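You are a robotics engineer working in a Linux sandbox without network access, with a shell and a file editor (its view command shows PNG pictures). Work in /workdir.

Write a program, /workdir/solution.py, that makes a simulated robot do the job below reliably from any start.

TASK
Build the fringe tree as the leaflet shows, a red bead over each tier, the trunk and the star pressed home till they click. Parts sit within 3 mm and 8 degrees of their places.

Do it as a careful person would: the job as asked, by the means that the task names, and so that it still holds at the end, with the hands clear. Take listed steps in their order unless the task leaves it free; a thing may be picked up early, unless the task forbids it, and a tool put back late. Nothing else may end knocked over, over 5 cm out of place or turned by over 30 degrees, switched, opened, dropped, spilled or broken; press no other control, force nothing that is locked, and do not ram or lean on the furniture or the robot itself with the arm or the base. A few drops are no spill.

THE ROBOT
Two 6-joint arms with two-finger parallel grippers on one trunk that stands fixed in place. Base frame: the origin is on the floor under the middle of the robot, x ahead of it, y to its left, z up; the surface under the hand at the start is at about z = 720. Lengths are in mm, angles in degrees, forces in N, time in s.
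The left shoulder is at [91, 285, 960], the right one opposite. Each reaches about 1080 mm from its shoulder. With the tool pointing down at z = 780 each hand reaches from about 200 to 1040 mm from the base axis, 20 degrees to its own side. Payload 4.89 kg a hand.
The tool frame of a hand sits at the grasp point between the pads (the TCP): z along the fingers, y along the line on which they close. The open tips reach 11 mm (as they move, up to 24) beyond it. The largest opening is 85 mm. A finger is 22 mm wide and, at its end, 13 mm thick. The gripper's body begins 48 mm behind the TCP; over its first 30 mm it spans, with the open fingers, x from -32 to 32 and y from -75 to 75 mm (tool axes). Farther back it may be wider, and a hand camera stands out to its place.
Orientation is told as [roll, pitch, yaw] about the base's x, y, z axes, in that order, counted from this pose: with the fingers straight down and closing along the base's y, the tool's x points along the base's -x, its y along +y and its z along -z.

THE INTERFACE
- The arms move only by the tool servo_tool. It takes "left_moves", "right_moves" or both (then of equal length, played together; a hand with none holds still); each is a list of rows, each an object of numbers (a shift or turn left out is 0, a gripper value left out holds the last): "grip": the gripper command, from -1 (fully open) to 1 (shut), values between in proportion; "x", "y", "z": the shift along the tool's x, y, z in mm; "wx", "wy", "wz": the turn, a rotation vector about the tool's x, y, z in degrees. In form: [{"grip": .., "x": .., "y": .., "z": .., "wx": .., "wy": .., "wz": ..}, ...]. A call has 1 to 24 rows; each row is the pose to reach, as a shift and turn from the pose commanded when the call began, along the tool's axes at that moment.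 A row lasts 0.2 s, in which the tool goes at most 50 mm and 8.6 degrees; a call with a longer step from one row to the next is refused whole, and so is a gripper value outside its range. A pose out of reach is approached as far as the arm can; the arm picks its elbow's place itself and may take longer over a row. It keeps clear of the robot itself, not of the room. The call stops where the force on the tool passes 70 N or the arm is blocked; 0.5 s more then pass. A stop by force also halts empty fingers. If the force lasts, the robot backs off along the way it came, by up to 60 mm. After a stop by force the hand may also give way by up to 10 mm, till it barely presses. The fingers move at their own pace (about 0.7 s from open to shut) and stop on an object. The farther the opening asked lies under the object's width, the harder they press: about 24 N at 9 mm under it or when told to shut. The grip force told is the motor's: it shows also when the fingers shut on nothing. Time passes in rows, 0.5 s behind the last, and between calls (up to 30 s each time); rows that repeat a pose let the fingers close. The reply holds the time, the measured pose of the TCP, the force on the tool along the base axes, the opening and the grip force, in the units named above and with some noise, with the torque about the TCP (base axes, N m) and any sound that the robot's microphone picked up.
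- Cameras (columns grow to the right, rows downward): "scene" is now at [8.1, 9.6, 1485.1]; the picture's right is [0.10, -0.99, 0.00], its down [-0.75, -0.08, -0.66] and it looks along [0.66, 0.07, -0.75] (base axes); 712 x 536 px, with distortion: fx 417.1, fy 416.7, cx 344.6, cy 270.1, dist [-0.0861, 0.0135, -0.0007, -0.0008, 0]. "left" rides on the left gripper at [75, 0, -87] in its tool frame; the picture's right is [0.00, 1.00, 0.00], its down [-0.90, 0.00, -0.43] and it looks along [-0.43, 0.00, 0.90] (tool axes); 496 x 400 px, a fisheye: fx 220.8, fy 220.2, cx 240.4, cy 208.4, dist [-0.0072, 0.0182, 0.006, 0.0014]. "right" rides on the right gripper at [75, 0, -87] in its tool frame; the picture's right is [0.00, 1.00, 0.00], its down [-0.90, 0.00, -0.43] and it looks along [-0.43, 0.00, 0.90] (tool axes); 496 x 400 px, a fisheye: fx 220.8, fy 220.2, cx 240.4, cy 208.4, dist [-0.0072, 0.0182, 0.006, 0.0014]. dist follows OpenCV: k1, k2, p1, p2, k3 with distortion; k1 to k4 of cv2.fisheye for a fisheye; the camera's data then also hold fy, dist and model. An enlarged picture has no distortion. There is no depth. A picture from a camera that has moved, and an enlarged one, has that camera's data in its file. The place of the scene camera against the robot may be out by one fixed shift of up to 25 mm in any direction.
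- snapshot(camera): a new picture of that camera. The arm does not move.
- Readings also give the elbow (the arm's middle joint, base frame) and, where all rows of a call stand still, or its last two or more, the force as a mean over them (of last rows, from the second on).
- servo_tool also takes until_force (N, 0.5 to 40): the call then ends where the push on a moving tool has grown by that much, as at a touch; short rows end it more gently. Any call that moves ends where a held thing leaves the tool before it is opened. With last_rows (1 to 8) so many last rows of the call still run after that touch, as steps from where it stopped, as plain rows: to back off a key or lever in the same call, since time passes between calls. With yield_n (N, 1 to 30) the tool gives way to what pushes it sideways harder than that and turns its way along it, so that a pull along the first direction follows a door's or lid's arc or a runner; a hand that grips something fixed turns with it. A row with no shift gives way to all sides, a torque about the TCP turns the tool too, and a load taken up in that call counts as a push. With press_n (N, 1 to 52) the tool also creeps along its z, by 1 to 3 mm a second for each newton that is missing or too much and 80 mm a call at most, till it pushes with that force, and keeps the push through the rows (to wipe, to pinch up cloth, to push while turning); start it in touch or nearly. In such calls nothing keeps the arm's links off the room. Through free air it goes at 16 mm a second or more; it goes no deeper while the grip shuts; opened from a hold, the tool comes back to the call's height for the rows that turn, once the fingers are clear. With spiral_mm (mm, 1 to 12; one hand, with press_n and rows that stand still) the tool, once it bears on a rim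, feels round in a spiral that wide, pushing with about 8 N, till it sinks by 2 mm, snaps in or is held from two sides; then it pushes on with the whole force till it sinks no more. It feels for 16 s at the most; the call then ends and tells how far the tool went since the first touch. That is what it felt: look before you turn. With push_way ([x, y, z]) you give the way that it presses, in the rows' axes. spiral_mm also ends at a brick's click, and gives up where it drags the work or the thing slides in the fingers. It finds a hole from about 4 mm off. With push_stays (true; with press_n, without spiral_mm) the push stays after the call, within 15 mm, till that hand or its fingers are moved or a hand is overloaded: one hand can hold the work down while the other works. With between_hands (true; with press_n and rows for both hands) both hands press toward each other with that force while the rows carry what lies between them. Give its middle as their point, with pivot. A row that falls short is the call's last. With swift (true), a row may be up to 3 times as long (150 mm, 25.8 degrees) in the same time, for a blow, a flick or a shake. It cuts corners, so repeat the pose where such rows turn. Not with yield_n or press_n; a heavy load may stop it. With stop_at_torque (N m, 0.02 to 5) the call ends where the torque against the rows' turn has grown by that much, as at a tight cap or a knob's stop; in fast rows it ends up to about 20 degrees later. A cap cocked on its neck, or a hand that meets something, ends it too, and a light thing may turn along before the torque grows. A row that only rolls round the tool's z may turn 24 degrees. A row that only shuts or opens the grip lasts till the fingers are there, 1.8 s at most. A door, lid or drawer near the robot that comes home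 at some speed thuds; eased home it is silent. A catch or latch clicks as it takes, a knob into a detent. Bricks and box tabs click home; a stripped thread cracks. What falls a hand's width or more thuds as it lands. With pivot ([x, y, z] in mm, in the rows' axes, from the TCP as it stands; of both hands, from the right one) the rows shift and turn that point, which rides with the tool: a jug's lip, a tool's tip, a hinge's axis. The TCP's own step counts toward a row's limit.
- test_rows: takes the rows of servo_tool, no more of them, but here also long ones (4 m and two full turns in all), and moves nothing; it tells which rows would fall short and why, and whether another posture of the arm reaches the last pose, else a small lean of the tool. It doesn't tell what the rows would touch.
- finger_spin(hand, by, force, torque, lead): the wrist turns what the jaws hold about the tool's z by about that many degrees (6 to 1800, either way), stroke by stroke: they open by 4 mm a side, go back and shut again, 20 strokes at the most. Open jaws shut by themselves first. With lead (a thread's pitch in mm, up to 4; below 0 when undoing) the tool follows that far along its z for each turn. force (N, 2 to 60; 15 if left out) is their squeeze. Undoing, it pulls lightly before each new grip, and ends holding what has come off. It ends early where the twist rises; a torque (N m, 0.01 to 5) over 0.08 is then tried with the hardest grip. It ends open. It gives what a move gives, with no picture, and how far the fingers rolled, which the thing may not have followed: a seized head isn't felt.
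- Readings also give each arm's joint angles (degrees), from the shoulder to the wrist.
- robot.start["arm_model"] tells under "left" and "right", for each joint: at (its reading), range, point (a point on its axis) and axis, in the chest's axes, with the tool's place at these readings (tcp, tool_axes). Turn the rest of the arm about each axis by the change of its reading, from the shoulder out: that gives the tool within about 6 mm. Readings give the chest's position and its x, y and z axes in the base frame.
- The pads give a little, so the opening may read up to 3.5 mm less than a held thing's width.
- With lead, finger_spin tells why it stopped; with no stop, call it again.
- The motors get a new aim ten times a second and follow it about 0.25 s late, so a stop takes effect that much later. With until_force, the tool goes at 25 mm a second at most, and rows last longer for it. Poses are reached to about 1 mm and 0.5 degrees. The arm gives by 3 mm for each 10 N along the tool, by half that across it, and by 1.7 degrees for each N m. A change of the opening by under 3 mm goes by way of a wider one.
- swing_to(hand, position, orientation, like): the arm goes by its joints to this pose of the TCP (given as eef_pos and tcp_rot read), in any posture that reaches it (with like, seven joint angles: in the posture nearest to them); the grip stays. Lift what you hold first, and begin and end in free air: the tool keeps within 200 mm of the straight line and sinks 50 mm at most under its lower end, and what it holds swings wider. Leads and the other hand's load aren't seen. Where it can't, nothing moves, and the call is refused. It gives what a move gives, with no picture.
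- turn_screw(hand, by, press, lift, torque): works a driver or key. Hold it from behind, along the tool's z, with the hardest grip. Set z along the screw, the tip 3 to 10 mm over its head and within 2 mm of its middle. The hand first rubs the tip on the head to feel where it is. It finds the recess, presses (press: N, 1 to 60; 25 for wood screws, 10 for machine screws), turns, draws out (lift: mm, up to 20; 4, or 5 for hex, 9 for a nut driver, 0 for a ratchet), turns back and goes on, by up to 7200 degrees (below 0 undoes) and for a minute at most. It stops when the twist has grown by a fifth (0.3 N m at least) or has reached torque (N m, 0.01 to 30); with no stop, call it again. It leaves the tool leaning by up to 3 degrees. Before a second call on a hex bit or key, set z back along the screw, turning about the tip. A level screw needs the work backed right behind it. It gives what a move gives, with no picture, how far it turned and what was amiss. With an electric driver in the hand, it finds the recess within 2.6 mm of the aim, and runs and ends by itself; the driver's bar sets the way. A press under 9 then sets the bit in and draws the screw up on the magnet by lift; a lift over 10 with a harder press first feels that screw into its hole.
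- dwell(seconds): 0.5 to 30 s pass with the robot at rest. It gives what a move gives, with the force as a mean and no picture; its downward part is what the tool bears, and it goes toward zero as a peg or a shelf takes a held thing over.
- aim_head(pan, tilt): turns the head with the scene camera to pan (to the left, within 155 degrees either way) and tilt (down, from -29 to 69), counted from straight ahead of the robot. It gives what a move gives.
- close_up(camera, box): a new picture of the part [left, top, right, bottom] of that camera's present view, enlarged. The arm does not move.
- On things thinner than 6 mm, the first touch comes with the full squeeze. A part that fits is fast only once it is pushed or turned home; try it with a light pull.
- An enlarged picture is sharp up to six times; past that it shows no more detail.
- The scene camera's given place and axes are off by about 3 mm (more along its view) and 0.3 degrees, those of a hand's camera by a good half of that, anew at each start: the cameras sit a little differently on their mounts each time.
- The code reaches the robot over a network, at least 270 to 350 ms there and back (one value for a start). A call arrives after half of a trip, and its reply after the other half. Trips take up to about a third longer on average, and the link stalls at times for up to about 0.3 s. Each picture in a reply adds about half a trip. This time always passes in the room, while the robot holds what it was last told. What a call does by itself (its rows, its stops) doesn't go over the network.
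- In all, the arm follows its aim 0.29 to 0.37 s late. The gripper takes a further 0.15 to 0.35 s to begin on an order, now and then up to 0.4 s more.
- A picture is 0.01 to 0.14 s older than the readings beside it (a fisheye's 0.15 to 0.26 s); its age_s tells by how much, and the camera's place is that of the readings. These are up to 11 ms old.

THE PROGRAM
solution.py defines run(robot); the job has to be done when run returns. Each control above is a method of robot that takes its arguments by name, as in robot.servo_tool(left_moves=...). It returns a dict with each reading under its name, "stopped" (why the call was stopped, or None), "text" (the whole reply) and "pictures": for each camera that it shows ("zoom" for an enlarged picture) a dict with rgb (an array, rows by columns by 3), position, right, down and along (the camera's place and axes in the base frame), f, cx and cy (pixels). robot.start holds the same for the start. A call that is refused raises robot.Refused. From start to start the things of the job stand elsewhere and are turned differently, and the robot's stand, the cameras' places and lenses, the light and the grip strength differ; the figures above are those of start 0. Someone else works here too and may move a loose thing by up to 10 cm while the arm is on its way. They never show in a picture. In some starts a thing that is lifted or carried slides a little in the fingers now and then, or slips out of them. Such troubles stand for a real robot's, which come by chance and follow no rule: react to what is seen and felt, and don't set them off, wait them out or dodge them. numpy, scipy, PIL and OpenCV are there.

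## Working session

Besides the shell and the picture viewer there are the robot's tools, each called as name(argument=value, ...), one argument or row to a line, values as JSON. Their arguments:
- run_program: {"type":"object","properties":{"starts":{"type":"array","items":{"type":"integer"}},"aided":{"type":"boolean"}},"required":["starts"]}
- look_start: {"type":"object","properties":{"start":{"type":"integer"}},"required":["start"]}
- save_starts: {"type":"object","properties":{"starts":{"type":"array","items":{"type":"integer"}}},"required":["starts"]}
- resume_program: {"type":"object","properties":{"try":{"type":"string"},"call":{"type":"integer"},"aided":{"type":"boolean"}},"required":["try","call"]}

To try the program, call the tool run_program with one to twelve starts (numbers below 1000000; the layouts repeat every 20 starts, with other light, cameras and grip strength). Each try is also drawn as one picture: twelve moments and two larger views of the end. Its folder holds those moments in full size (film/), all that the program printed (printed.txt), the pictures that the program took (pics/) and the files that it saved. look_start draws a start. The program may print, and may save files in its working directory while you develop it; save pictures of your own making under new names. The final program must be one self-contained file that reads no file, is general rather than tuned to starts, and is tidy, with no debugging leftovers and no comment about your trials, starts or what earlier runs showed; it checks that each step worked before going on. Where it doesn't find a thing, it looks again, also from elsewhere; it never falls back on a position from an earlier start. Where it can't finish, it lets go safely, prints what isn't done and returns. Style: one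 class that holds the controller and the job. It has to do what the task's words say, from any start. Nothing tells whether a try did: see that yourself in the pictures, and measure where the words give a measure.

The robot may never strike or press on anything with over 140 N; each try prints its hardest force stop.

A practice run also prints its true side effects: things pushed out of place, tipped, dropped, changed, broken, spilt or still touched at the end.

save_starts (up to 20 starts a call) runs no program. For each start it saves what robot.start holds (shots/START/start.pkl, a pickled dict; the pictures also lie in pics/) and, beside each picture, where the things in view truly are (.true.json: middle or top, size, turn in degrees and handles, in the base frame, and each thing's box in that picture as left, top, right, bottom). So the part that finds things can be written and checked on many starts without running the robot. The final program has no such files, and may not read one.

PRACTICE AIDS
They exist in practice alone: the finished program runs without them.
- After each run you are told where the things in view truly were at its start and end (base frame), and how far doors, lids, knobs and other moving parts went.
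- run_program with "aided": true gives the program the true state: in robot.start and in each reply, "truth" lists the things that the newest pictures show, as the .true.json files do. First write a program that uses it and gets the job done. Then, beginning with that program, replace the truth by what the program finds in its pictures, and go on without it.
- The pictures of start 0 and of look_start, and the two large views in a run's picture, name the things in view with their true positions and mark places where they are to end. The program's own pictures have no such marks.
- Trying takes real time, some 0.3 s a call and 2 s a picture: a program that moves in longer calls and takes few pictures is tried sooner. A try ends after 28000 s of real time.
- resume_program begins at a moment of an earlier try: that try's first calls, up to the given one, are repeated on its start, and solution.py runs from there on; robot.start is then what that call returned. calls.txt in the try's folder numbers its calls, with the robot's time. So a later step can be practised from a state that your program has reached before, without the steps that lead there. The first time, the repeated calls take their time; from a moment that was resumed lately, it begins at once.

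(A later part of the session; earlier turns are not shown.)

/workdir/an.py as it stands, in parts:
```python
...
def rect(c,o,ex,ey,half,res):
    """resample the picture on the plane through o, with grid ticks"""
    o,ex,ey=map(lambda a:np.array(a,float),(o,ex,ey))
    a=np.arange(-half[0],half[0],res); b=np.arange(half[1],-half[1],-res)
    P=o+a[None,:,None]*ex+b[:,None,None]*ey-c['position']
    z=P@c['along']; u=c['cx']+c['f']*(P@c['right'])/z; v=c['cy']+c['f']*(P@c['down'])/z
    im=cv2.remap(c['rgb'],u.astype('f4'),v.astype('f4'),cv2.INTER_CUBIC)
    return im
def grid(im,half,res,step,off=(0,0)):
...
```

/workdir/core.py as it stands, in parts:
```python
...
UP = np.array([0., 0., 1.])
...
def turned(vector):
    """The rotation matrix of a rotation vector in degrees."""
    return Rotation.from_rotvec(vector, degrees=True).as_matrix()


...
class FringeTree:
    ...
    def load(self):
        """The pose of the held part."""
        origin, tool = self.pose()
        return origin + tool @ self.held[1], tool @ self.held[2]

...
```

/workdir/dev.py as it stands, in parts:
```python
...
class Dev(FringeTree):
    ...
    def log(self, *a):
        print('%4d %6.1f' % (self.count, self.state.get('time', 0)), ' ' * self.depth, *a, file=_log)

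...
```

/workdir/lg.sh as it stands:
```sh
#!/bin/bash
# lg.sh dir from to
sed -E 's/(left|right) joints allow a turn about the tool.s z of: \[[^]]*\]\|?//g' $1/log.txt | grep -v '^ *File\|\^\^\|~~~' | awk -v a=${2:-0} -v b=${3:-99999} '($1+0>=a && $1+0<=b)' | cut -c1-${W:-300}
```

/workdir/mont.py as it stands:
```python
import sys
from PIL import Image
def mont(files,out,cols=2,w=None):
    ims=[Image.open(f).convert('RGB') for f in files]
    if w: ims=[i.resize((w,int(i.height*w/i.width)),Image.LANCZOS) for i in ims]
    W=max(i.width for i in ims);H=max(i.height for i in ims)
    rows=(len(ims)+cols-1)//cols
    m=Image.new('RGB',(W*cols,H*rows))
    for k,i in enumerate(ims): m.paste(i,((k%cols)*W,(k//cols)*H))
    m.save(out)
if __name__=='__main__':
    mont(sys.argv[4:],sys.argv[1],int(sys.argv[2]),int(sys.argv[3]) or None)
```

```bash
cd /workdir && W=210 ./lg.sh runs/011_start1 36 103 | sed 's/stopped in row.*/STOP/' ; for s in 0 2 3; do grep -h 'FIT.*bead' runs/011_start$s/log.txt | cut -c1-170; echo; done
```

```text
  36   92.2   FIT 15 stand [583.1, -63.0, 766.7] moved [0.0, 0.0, 0.0] turn [0.0, 0.0, 0.0] tilt 0.0 share 0.00 ERR [1.1, -0.0, 0.7] ttilt 0
  36   92.2   !! plant_trunk RuntimeError('the stand is not where it was')
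  36   92.2  survey
  36   92.2   park
  37   97.1      servo r 14  [615.7, -308.3, 1061.9] F [-0.6, -0.2, 0.3] w 8.2 40.4 
  38  101.0      servo r 14  [598.8, -567.3, 1203.5] F [-1.0, -0.2, -0.4] w 8.2 39.9 
  39  101.0  things [('medium tier', [335.0, -102.0, 749.0]), ('smallest tier', [474.0, -220.0, 742.0]), ('large tier', [620.0, 141.0, 753.0]), ('small tier', [687.0, 305.0, 745.0]), ('largest tier', [871.0, -7
  39  101.0  plant_trunk
  40  107.7     servo r 14  [611.6, -262.2, 1038.5] F [0.3, -0.7, -0.1] w 8.2 39.8 
  41  111.3     servo r 13  [582.1, -77.0, 884.4] F [-0.3, 0.7, 0.0] w 8.2 39.8 
  42  111.3   FIT 16 stand [581.1, -64.7, 766.7] moved [-2.0, -1.6, -0.0] turn [0.0, 0.0, 0.0] tilt 0.0 share 0.56 ERR [-0.9, -1.7, 0.7] ttilt 0
  43  111.3   FIT 17 stand [581.5, -64.1, 766.7] moved [0.4, 0.6, -0.0] turn [-0.0, -0.0, 0.0] tilt 0.0 share 0.96 ERR [-0.5, -1.1, 0.7] ttilt 0
  43  111.3   inspect
  43  111.3    FIT 18 trunk [583.4, -66.9, 796.0] moved [-0.2, -1.1, 0.8] turn [0.1, -0.3, 0.0] tilt 0.4 share 0.96 ERR [-0.6, -0.9, 2.0] ttilt 0
  43  111.3   held [-61.6, 0.1, 64.2] tilt 0.4
  43  111.3   push_home 24.0
  44  114.9      servo r 6  [579.1, -72.0, 856.0] F [1.1, -1.1, 0.3] w 8.2 39.8 
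  45  116.3      servo r 2  [579.4, -73.3, 857.4] F [-0.4, 0.3, 0.3] w 8.2 40.0 
  46  117.9      servo r 2  [579.2, -75.7, 857.3] F [0.5, -0.6, -0.9] w 8.2 40.1 
  47  119.3      servo r 2  [579.2, -73.3, 858.3] F [0.1, -0.2, 1.0] w 8.2 39.8 
  47  119.3    lower 8 5
  48  121.7       servo r 7 {'until_force': 5} [580.1, -74.5, 849.3] F [0.7, -0.7, 0.5] w 8.2 40.3 
  48  121.7    -> 0.23 load [581.3, -64.4, 760.9]
  48  121.7    lower 10 7
  49  125.0       servo r 12 {'until_force': 7} [579.4, -74.6, 832.1] F [-0.4, -0.2, 0.6] w 8.2 39.7 heard: snap|STOP
  49  125.0    -> 3.03 load [581.2, -64.6, 743.7]
  49  125.0    press 10
  50  127.6       servo r 8 {'press_n': 10} [579.3, -74.8, 832.1] F [-0.2, 0.4, 9.8] w 8.2 39.7 
  50  127.6    -> None load [581.3, -64.5, 743.8]
  50  127.6   let_go
  51  129.6      servo r 1  [579.3, -74.8, 832.1] F [-0.2, -0.4, 0.0] w 24.5 0.0 
  52  131.7      servo r 5  [571.4, -126.9, 872.3] F [0.0, 0.2, 0.4] w 24.5 0.2 
  52  131.7  pick largest tier
  52  131.7   plan_pick
  52  131.7   -> largest tier [871.2, -71.3, 756.7] right az -100
  53  136.1     servo r 14  [864.2, -106.1, 892.5] F [-0.3, 0.6, 0.1] w 43.8 0.1 
  54  136.1   FIT 19 largest tier [864.5, -72.2, 756.6] moved [-6.7, -0.9, -0.1] turn [0.0, 0.2, -0.0] tilt 0.2 share 0.96 ERR [-0.5, -1.2, 0.6] ttilt 0
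  55  138.9     servo r 5  [863.6, -85.9, 806.2] F [-0.3, -0.7, 0.2] w 43.8 0.1 
  56  138.9   FIT 20 largest tier [864.6, -72.2, 756.7] moved [0.1, 0.0, 0.1] turn [-0.0, 0.2, 0.0] tilt 0.5 share 0.96 ERR [-0.4, -1.2, 0.7] ttilt 0
  57  142.0     servo r 7 {'until_force': 5} [860.9, -81.3, 784.3] F [0.7, 0.8, -0.7] w 43.8 0.0 
  58  143.4     servo r 2  [861.0, -82.6, 784.4] F [-0.2, -0.3, 0.3] w 43.8 0.1 
  59  144.8     servo r 2  [862.1, -82.5, 783.4] F [0.2, -0.4, -0.3] w 43.8 0.0 
  60  147.3     servo r 1  [861.9, -83.6, 783.4] F [0.3, -0.9, 0.2] w 24.3 39.9 
  60  147.3  held [-12.7, 0.6, 26.2] tilt 0.5
  60  147.3  thread
  61  153.3     servo r 21  [561.6, -185.7, 1035.4] F [0.8, 0.7, -0.5] w 24.3 40.1 
  62  153.3   inspect
  62  153.3    FIT 21 largest tier [563.3, -173.8, 1008.0] moved [-0.7, 0.3, -0.8] turn [-0.3, 1.9, 0.0] tilt 1.8 share 0.82 ERR [-0.7, -0.8, -1.0] ttilt 1
  62  153.3   held [-13.2, -0.2, 26.9] tilt 1.8
  62  153.3   find_tip 10
  63  153.3    FIT 22 trunk [581.6, -63.7, 742.6] moved [0.5, 0.9, -0.1] turn [0.0, -0.1, 0.0] tilt 0.2 share 0.89 ERR [0.6, -0.7, 0.6] ttilt 0
  64  158.2     servo r 12  [579.9, -75.1, 987.8] F [-0.3, 0.1, -0.7] w 24.3 39.7 
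  65  159.6     servo r 2  [578.5, -76.0, 986.3] F [0.6, 0.5, -0.7] w 24.3 39.8 
  66  161.0     servo r 2  [580.0, -76.2, 985.4] F [-0.3, 0.1, -0.2] w 24.3 39.4 
  67  162.4     servo r 2  [579.0, -76.9, 985.3] F [0.6, 0.0, -0.4] w 24.3 39.5 
  67  162.4   lower 12 4
  68  164.6      servo r 6 {'until_force': 4} [579.2, -77.0, 974.3] F [0.3, 0.3, -0.4] w 24.3 39.8 
  68  164.6   -> 0.16 load [581.2, -64.3, 947.2]
  68  164.6   lower 8 6
  69  167.1      servo r 7 {'until_force': 6} [578.2, -76.6, 965.2] F [0.9, 0.3, -0.2] w 24.3 39.7 
  69  167.1   -> 0.17 load [580.3, -63.7, 938.2]
  69  167.1   lower 25 8
  70  170.9      servo r 14 {'until_force': 8} [578.9, -77.2, 895.3] F [-0.5, -0.4, -0.5] w 24.3 39.5 
  71  174.5      servo r 13 {'until_force': 8} [579.9, -76.6, 838.9] F [-1.1, -0.1, 1.0] w 24.3 40.0 
  71  174.5   -> 1.37 load [581.9, -63.7, 811.9]
  71  174.5   lower 6 4
  72  176.6      servo r 8 {'until_force': 4} [579.9, -76.2, 833.6] F [-0.1, -0.3, 1.3] w 24.3 39.8 STOP
  72  176.6   -> 2.96 load [581.9, -63.5, 806.5]
  72  176.6   let_go
  73  178.2      servo r 1  [579.9, -76.2, 833.6] F [0.4, -0.4, -0.1] w 41.2 0.0 
  74  180.2      servo r 5  [568.8, -128.4, 877.3] F [-0.5, 0.4, 0.8] w 41.2 0.0 
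  74  180.2  pick bead
  74  180.2   plan_pick
  74  180.2   -> bead [483.2, 203.1, 720.7] left az 100
  74  180.2   park
  75  186.6      servo r 17  [604.0, -571.3, 1201.4] F [-0.8, 0.0, -0.8] w 41.2 0.0 
  76  191.2     servo l 15  [475.8, 242.5, 856.3] F [-0.6, -0.4, -1.3] w 38.4 0.2 
  77  191.2   FIT 23 bead [483.2, 200.3, 720.6] moved [-0.0, -2.8, -0.1] turn [-0.0, -0.1, -0.0] tilt 0.1 share 0.85 ERR [0.2, 0.3, 0.6] ttilt 0
  78  193.9     servo l 5  [481.4, 208.3, 766.4] F [0.4, -0.7, -0.1] w 38.4 0.1 
  79  193.9   FIT 24 bead [483.9, 200.2, 720.6] moved [0.7, -0.1, -0.0] turn [0.0, -0.0, -0.0] tilt 0.1 share 0.83 ERR [0.9, 0.2, 0.6] ttilt 0
  80  197.1     servo l 7 {'until_force': 5} [481.3, 210.7, 745.8] F [0.6, 0.3, 0.3] w 38.4 0.1 
  81  198.9     servo l 1  [481.2, 210.7, 745.8] F [-1.0, 0.5, -0.2] w 19.1 39.8 
  81  198.9  held [-12.4, -0.8, 24.5] tilt 0.1
  81  198.9  thread
  82  203.9     servo l 16  [564.3, 20.8, 996.9] F [-0.3, 0.3, -0.2] w 19.1 38.9 
  83  203.9   inspect
  83  203.9    FIT 25 bead [566.6, 11.9, 975.9] moved [-0.3, 1.6, 4.2] turn [0.1, 2.4, -0.0] tilt 2.3 share 0.67 ERR [0.6, 1.9, 4.9] ttilt 0
  83  203.9   held [-10.2, -0.8, 20.5] tilt 2.3
  83  203.9   find_tip 10
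  84  203.9    FIT 26 trunk [580.9, -63.0, 742.5] moved [-0.7, 0.7, -0.1] turn [-0.1, 0.4, 0.0] tilt 0.2 share 0.96 ERR [-0.1, -0.0, 0.5] ttilt 0
  85  207.7     servo l 7  [579.9, -50.5, 980.3] F [0.0, 0.3, 0.2] w 19.1 39.2 
  86  209.2     servo l 2  [579.8, -53.4, 979.8] F [-0.3, -0.1, -0.5] w 19.1 39.9 
  86  209.2   lower 12 4
  87  211.6      servo l 7 {'until_force': 4} [579.9, -53.2, 968.6] F [0.2, 0.1, 0.9] w 19.1 39.7 
  87  211.6   -> 0.97 load [582.5, -62.8, 947.9]
  87  211.6   lower 8 6
  88  214.2      servo l 8 {'until_force': 6} [579.0, -53.0, 958.5] F [0.7, 1.8, 1.0] w 19.1 39.6 
  88  214.2   -> -0.06 load [581.5, -62.7, 937.9]
  88  214.2   lower 25 8
  89  217.8      servo l 13 {'until_force': 8} [579.1, -52.8, 896.4] F [1.1, 3.0, 1.7] w 19.1 39.7 
  90  221.2      servo l 12 {'until_force': 8} [579.1, -53.7, 843.6] F [2.6, 5.0, 3.6] w 19.1 39.9 
  90  221.2   -> 0.5 load [581.5, -63.4, 823.0]
  90  221.2   lower 6 4
  91  222.7      servo l 8 {'until_force': 4} [579.1, -53.8, 843.4] F [1.1, 2.5, 1.4] w 19.1 39.9 STOP
  91  222.7   -> 7.32 load [581.5, -63.5, 822.8]
  91  222.7   !! thread RuntimeError('the bead did not reach its seat')
  91  222.7  survey
  91  222.7   park
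  92  227.8      servo l 18  [631.9, 185.5, 1095.9] F [1.0, -0.3, 0.1] w 19.1 39.9 
  93  232.4      servo l 18  [601.4, 565.4, 1200.4] F [-0.1, -0.5, 0.8] w 19.1 39.1 
  94  232.4  things [('medium tier', [335.0, -102.0, 749.0]), ('smallest tier', [474.0, -220.0, 742.0]), ('large tier', [620.0, 141.0, 753.0]), ('small tier', [687.0, 305.0, 745.0]), ('bead', [461.0, 138.0, 721
  94  232.4  thread
  95  238.8     servo l 14  [610.7, 243.1, 1083.9] F [0.4, -0.7, 0.9] w 19.1 40.0 
  96  242.5     servo l 13  [567.9, 18.5, 993.2] F [0.2, 0.5, -0.2] w 19.1 39.6 
  97  242.5   inspect
  97  242.5    FIT 27 bead [569.9, 9.0, 973.4] moved [-0.4, 0.3, 0.7] turn [0.1, 2.4, -0.0] tilt 2.1 share 0.64 ERR [-0.1, 2.0, 5.4] ttilt 0
  97  242.5   held [-9.9, -0.4, 19.8] tilt 2.1
  97  242.5   find_tip 10
  98  242.5    FIT 28 trunk [579.7, -66.6, 742.4] moved [-1.2, -3.6, -0.1] turn [-0.0, 0.1, -0.0] tilt 0.3 share 0.94 ERR [-0.3, -0.6, 0.4] ttilt 0
  99  246.2     servo l 7  [578.2, -55.1, 977.9] F [0.2, 0.6, 0.2] w 19.1 39.6 
 100  247.7     servo l 2  [579.3, -55.2, 976.8] F [0.2, 0.3, -0.3] w 19.1 39.8 
 101  249.1     servo l 2  [578.5, -54.9, 977.7] F [-0.6, 0.1, -0.2] w 19.1 39.8 
 102  250.5     servo l 2  [578.8, -56.6, 977.8] F [-0.6, 0.6, 0.3] w 19.1 39.9 
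 102  250.5   lower 12 4
 103  252.8      servo l 6 {'until_force': 4} [578.7, -56.3, 968.6] F [0.6, 0.2, 0.4] w 19.1 39.5 STOP
 103  252.8   -> 2.22 load [580.7, -66.5, 949.1]
 103  252.8   lower 8 6
  71  166.3   FIT 22 bead [522.8, 406.7, 720.7] moved [-1.3, -3.6, -0.0] turn [0.0, -0.1, -0.0] tilt 0.1 share 0.83 ERR [-1.2, 0.7, 0.7] ttilt 0
  73  168.9   FIT 23 bead [522.9, 406.7, 720.7] moved [0.1, -0.0, 0.0] turn [0.0, -0.1, 0.0] tilt 0.2 share 0.89 ERR [-1.1, 0.7, 0.7] ttilt 0
  78  179.9    FIT 24 bead [530.3, 223.9, 971.1] moved [-0.4, -1.8, -0.6] turn [0.1, -9.6, 0.0] tilt 9.8 share 0.33 ERR [-0.7, -1.1, 0.1] ttilt 0
  82  193.5    FIT 25 bead [524.5, 217.7, 973.2] moved [-0.4, -1.6, -0.7] turn [0.1, -9.7, 0.0] tilt 9.6 share 0.27 ERR [-0.5, -1.3, 0.2] ttilt 1
  86  207.4    FIT 26 bead [529.9, 224.6, 972.1] moved [-0.3, -1.8, -0.5] turn [0.1, -9.5, 0.0] tilt 9.2 share 0.31 ERR [-0.1, -1.4, 0.1] ttilt 1

  68  164.5   FIT 23 bead [471.5, 222.8, 720.5] moved [-0.2, -2.8, 0.0] turn [0.0, -0.0, -0.0] tilt 0.0 share 0.72 ERR [0.5, -0.2, 0.5] ttilt 0
  70  167.2   FIT 24 bead [471.6, 222.4, 720.4] moved [0.1, -0.4, -0.0] turn [0.0, -0.0, 0.0] tilt 0.1 share 0.62 ERR [0.6, -0.6, 0.4] ttilt 0
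  74  176.8    FIT 25 bead [520.2, 172.5, 968.5] moved [0.2, -1.3, -2.2] turn [-0.1, -2.7, 0.0] tilt 2.7 share 0.34 ERR [0.2, -1.5, -1.5] ttilt 1
  78  192.1    FIT 26 bead [519.4, 175.0, 970.4] moved [0.4, -1.2, -1.2] turn [-0.1, -4.6, -0.0] tilt 4.3 share 0.31 ERR [0.4, -2.0, -0.6] ttilt 1
  82  206.9    FIT 27 bead [518.2, 174.1, 973.3] moved [0.4, -1.2, -1.3] turn [-0.1, -3.6, -0.0] tilt 3.8 share 0.33 ERR [0.2, -1.9, -0.7] ttilt 1

  70  169.4   FIT 22 bead [587.9, 224.2, 720.7] moved [0.2, -3.8, -0.0] turn [-0.0, -0.0, -0.0] tilt 0.0 share 0.82 ERR [-0.1, -0.8, 0.7] ttilt 0
  72  172.3   FIT 23 bead [588.2, 224.4, 720.7] moved [0.2, 0.3, 0.0] turn [-0.0, -0.1, 0.0] tilt 0.1 share 0.75 ERR [0.2, -0.6, 0.7] ttilt 0
  78  187.8    FIT 24 bead [639.0, -125.9, 968.3] moved [1.1, 0.1, -2.7] turn [0.1, -2.5, 0.0] tilt 2.6 share 0.39 ERR [0.0, 0.1, -2.7] ttilt 0
  92  221.5    FIT 26 bead [650.9, -131.1, 971.7] moved [0.2, 0.2, 0.4] turn [-0.0, -2.0, 0.0] tilt 1.8 share 0.46 ERR [-0.1, -0.1, -1.3] ttilt 1
 123  295.4   FIT 32 bead [757.3, 67.1, 720.6] moved [-1.6, -1.4, -0.1] turn [0.0, -0.0, 0.0] tilt 0.1 share 0.78 ERR [0.3, 0.1, 0.6] ttilt 0
 125  298.2   FIT 33 bead [757.3, 66.7, 720.6] moved [0.0, -0.4, -0.0] turn [0.0, -0.1, 0.0] tilt 0.1 share 0.72 ERR [0.3, -0.3, 0.6] ttilt 0
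 130  309.6    FIT 34 bead [622.0, 1.7, 968.3] moved [1.3, -0.9, -2.2] turn [-0.1, -3.4, -0.0] tilt 3.5 share 0.30 ERR [2.0, -1.3, -1.7] ttilt 1
 136  328.2    FIT 35 bead [658.3, 20.3, 979.7] moved [0.4, 2.4, 3.8] turn [-0.1, 2.2, 0.0] tilt 2.0 share 0.64 ERR [0.3, 1.3, 4.7] ttilt 1
 151  367.2    FIT 37 bead [651.5, 17.6, 973.4] moved [-0.5, 1.7, 0.3] turn [0.1, 4.0, -0.0] tilt 4.3 share 0.71 ERR [0.5, 1.6, 5.4] ttilt 4
```

```bash
cd /workdir && python mont.py /tmp/a.png 4 0 runs/011_start0/fit024.jpg runs/011_start1/fit025.jpg runs/011_start2/fit025.jpg runs/011_start3/fit024.jpg runs/011_start2/fit024.jpg runs/011_start3/fit033.jpg runs/011_start1/fit018.jpg runs/011_start1/fit016.jpg
```

```text
(no output)
```

View /tmp/a.png

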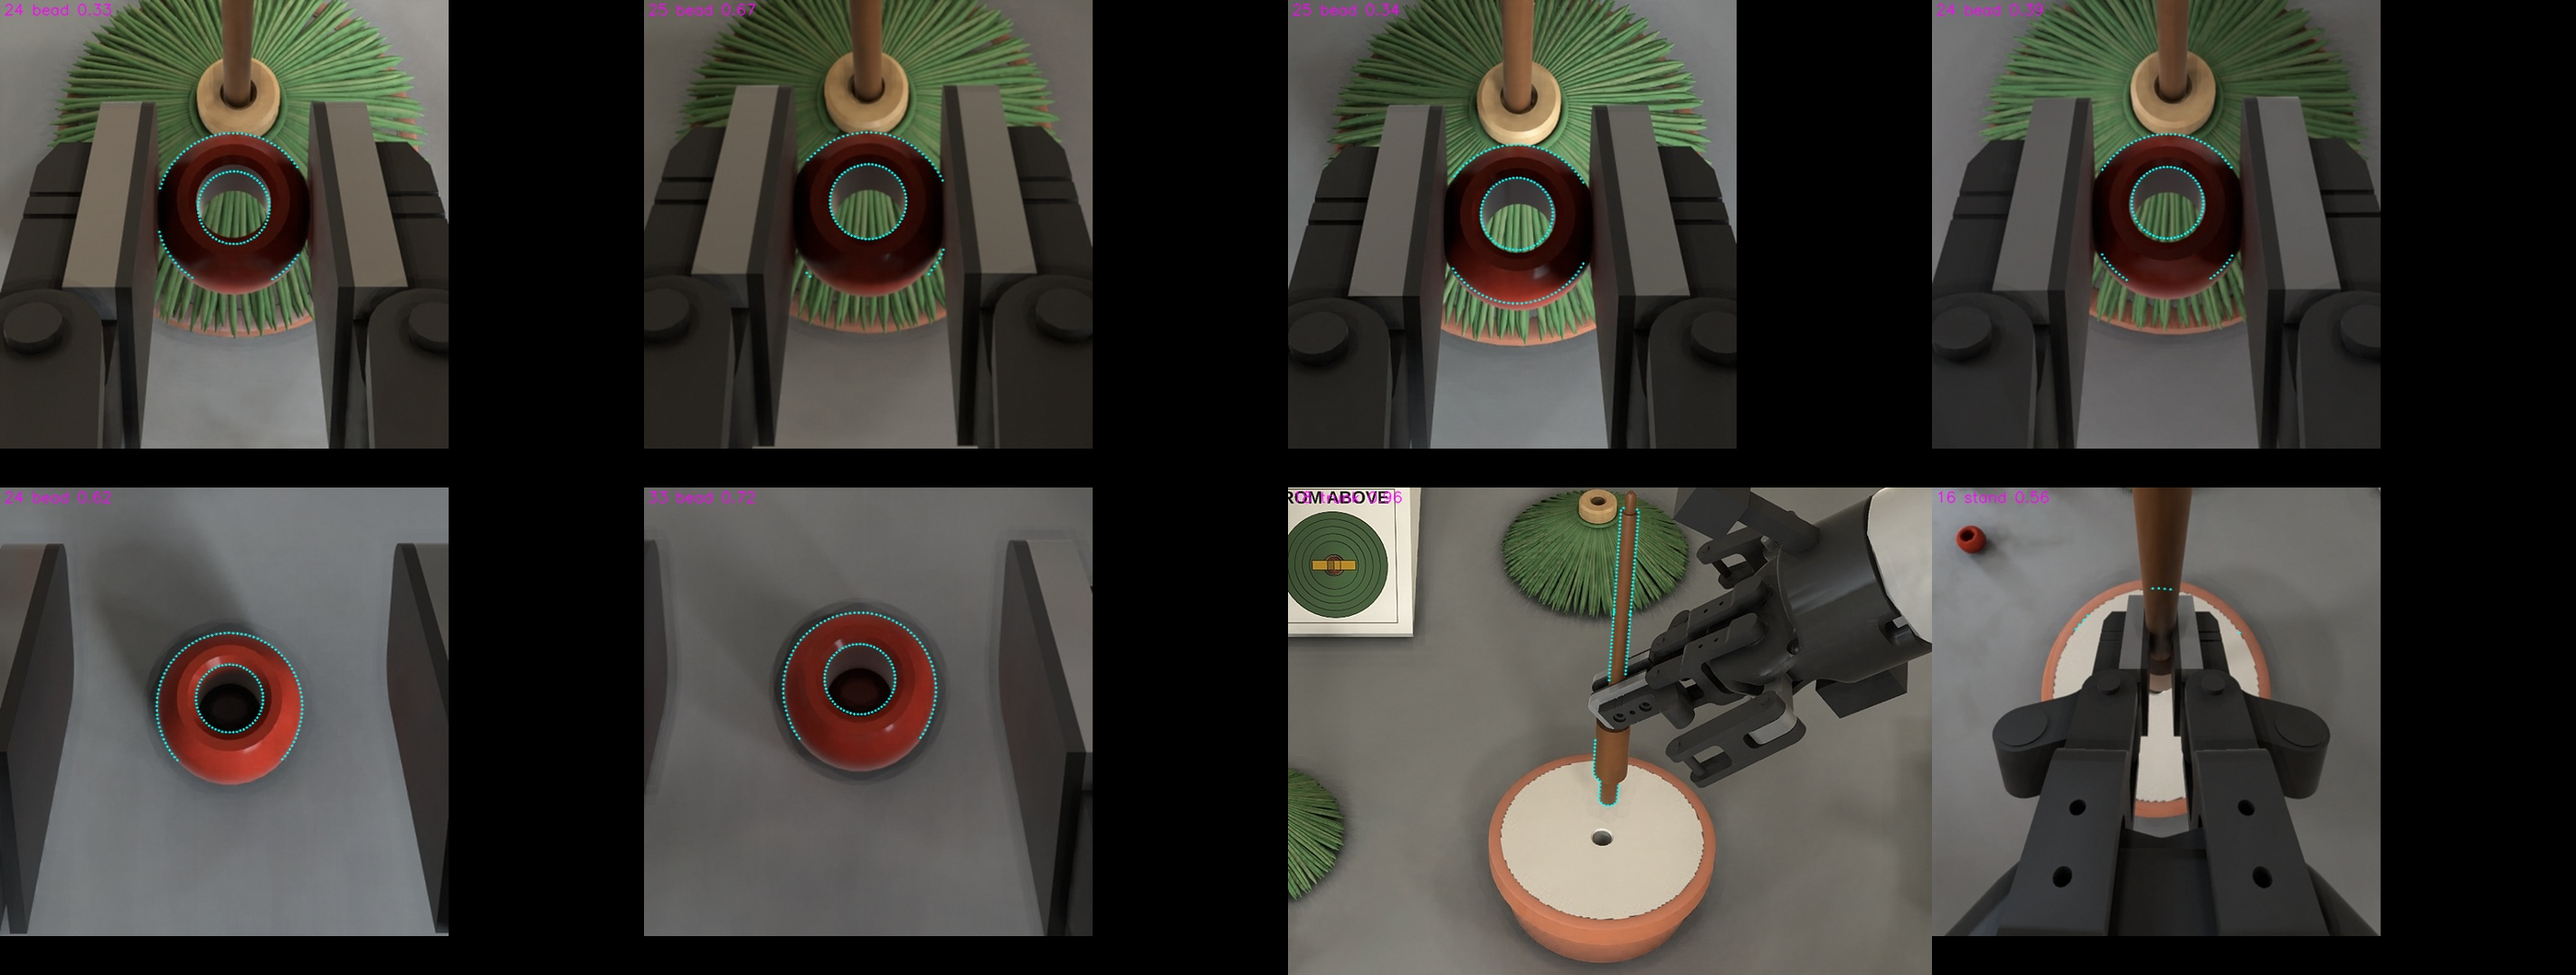

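```bash
cd /workdir && cat > t4.py <<'EOF'
from core import *
from an import *
import re,glob,ast
def zooms(d): return sorted(glob.glob(d+'/pics/*_zoom.png'))
def view(d,call,hand):
    calls=[l.split() for l in open(d+'/calls.txt')]
    k=sum(1 for c in calls if c[-1]=='close_up' and int(c[0])<=call)-1
    c=load(zooms(d)[k][:-4])
    m=[l for l in open(d+'/log.txt') if ' mount ' in l][-1]
    e=np.array(ast.literal_eval(re.search(r'\{.*\}',m).group())[hand])
    ax=np.array([c['right'],c['down'],c['along']]); c['position']=c['position']+ax.T@e[:3]
    c['right'],c['down'],c['along']=turned(e[3:]).T@ax
    return c
ims=[]
for d,call,hand,p in (('runs/011_start3',125,'left',(757.3,66.7,720.6)),('runs/011_start2',70,'left',(471.6,222.4,720.5)),('runs/011_start1',79,'left',(483.9,200.2,720.6))):
    c=view(d,call,hand); p=np.array(p)
    ex=c['right']*[1,1,0]; ex/=np.linalg.norm(ex); ey=np.cross(UP,ex)
    print(c['position']-p, np.degrees(np.arctan2(np.linalg.norm((c['position']-p)[:2]),(c['position']-p)[2]-7.5)))
    im=rect(c,p+[0,0,15],ex,ey,(14,14),.04)
    im=(255*(im/255.)**.6).astype('u1')
    ims.append(grid(im,(14,14),.04,2))
Image.fromarray(np.hstack(ims)).save('/tmp/a.png')
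EOF
grep -h '\-> bead' runs/011_start[123]/log.txt; python t4.py
```

```text
  74  180.2   -> bead [483.2, 203.1, 720.7] left az 100
  66  161.1   -> bead [471.7, 225.5, 720.5] left az 100
  68  163.3   -> bead [587.8, 228.0, 720.7] right az -110
 121  292.0   -> bead [758.9, 68.5, 720.7] left az 130
[-20.050886  25.309522 158.285326] 12.086884000153322
[ -4.772767  27.857008 165.114065] 10.166075158971662
[ -6.018721  27.009979 160.943423] 10.223005874805178
```

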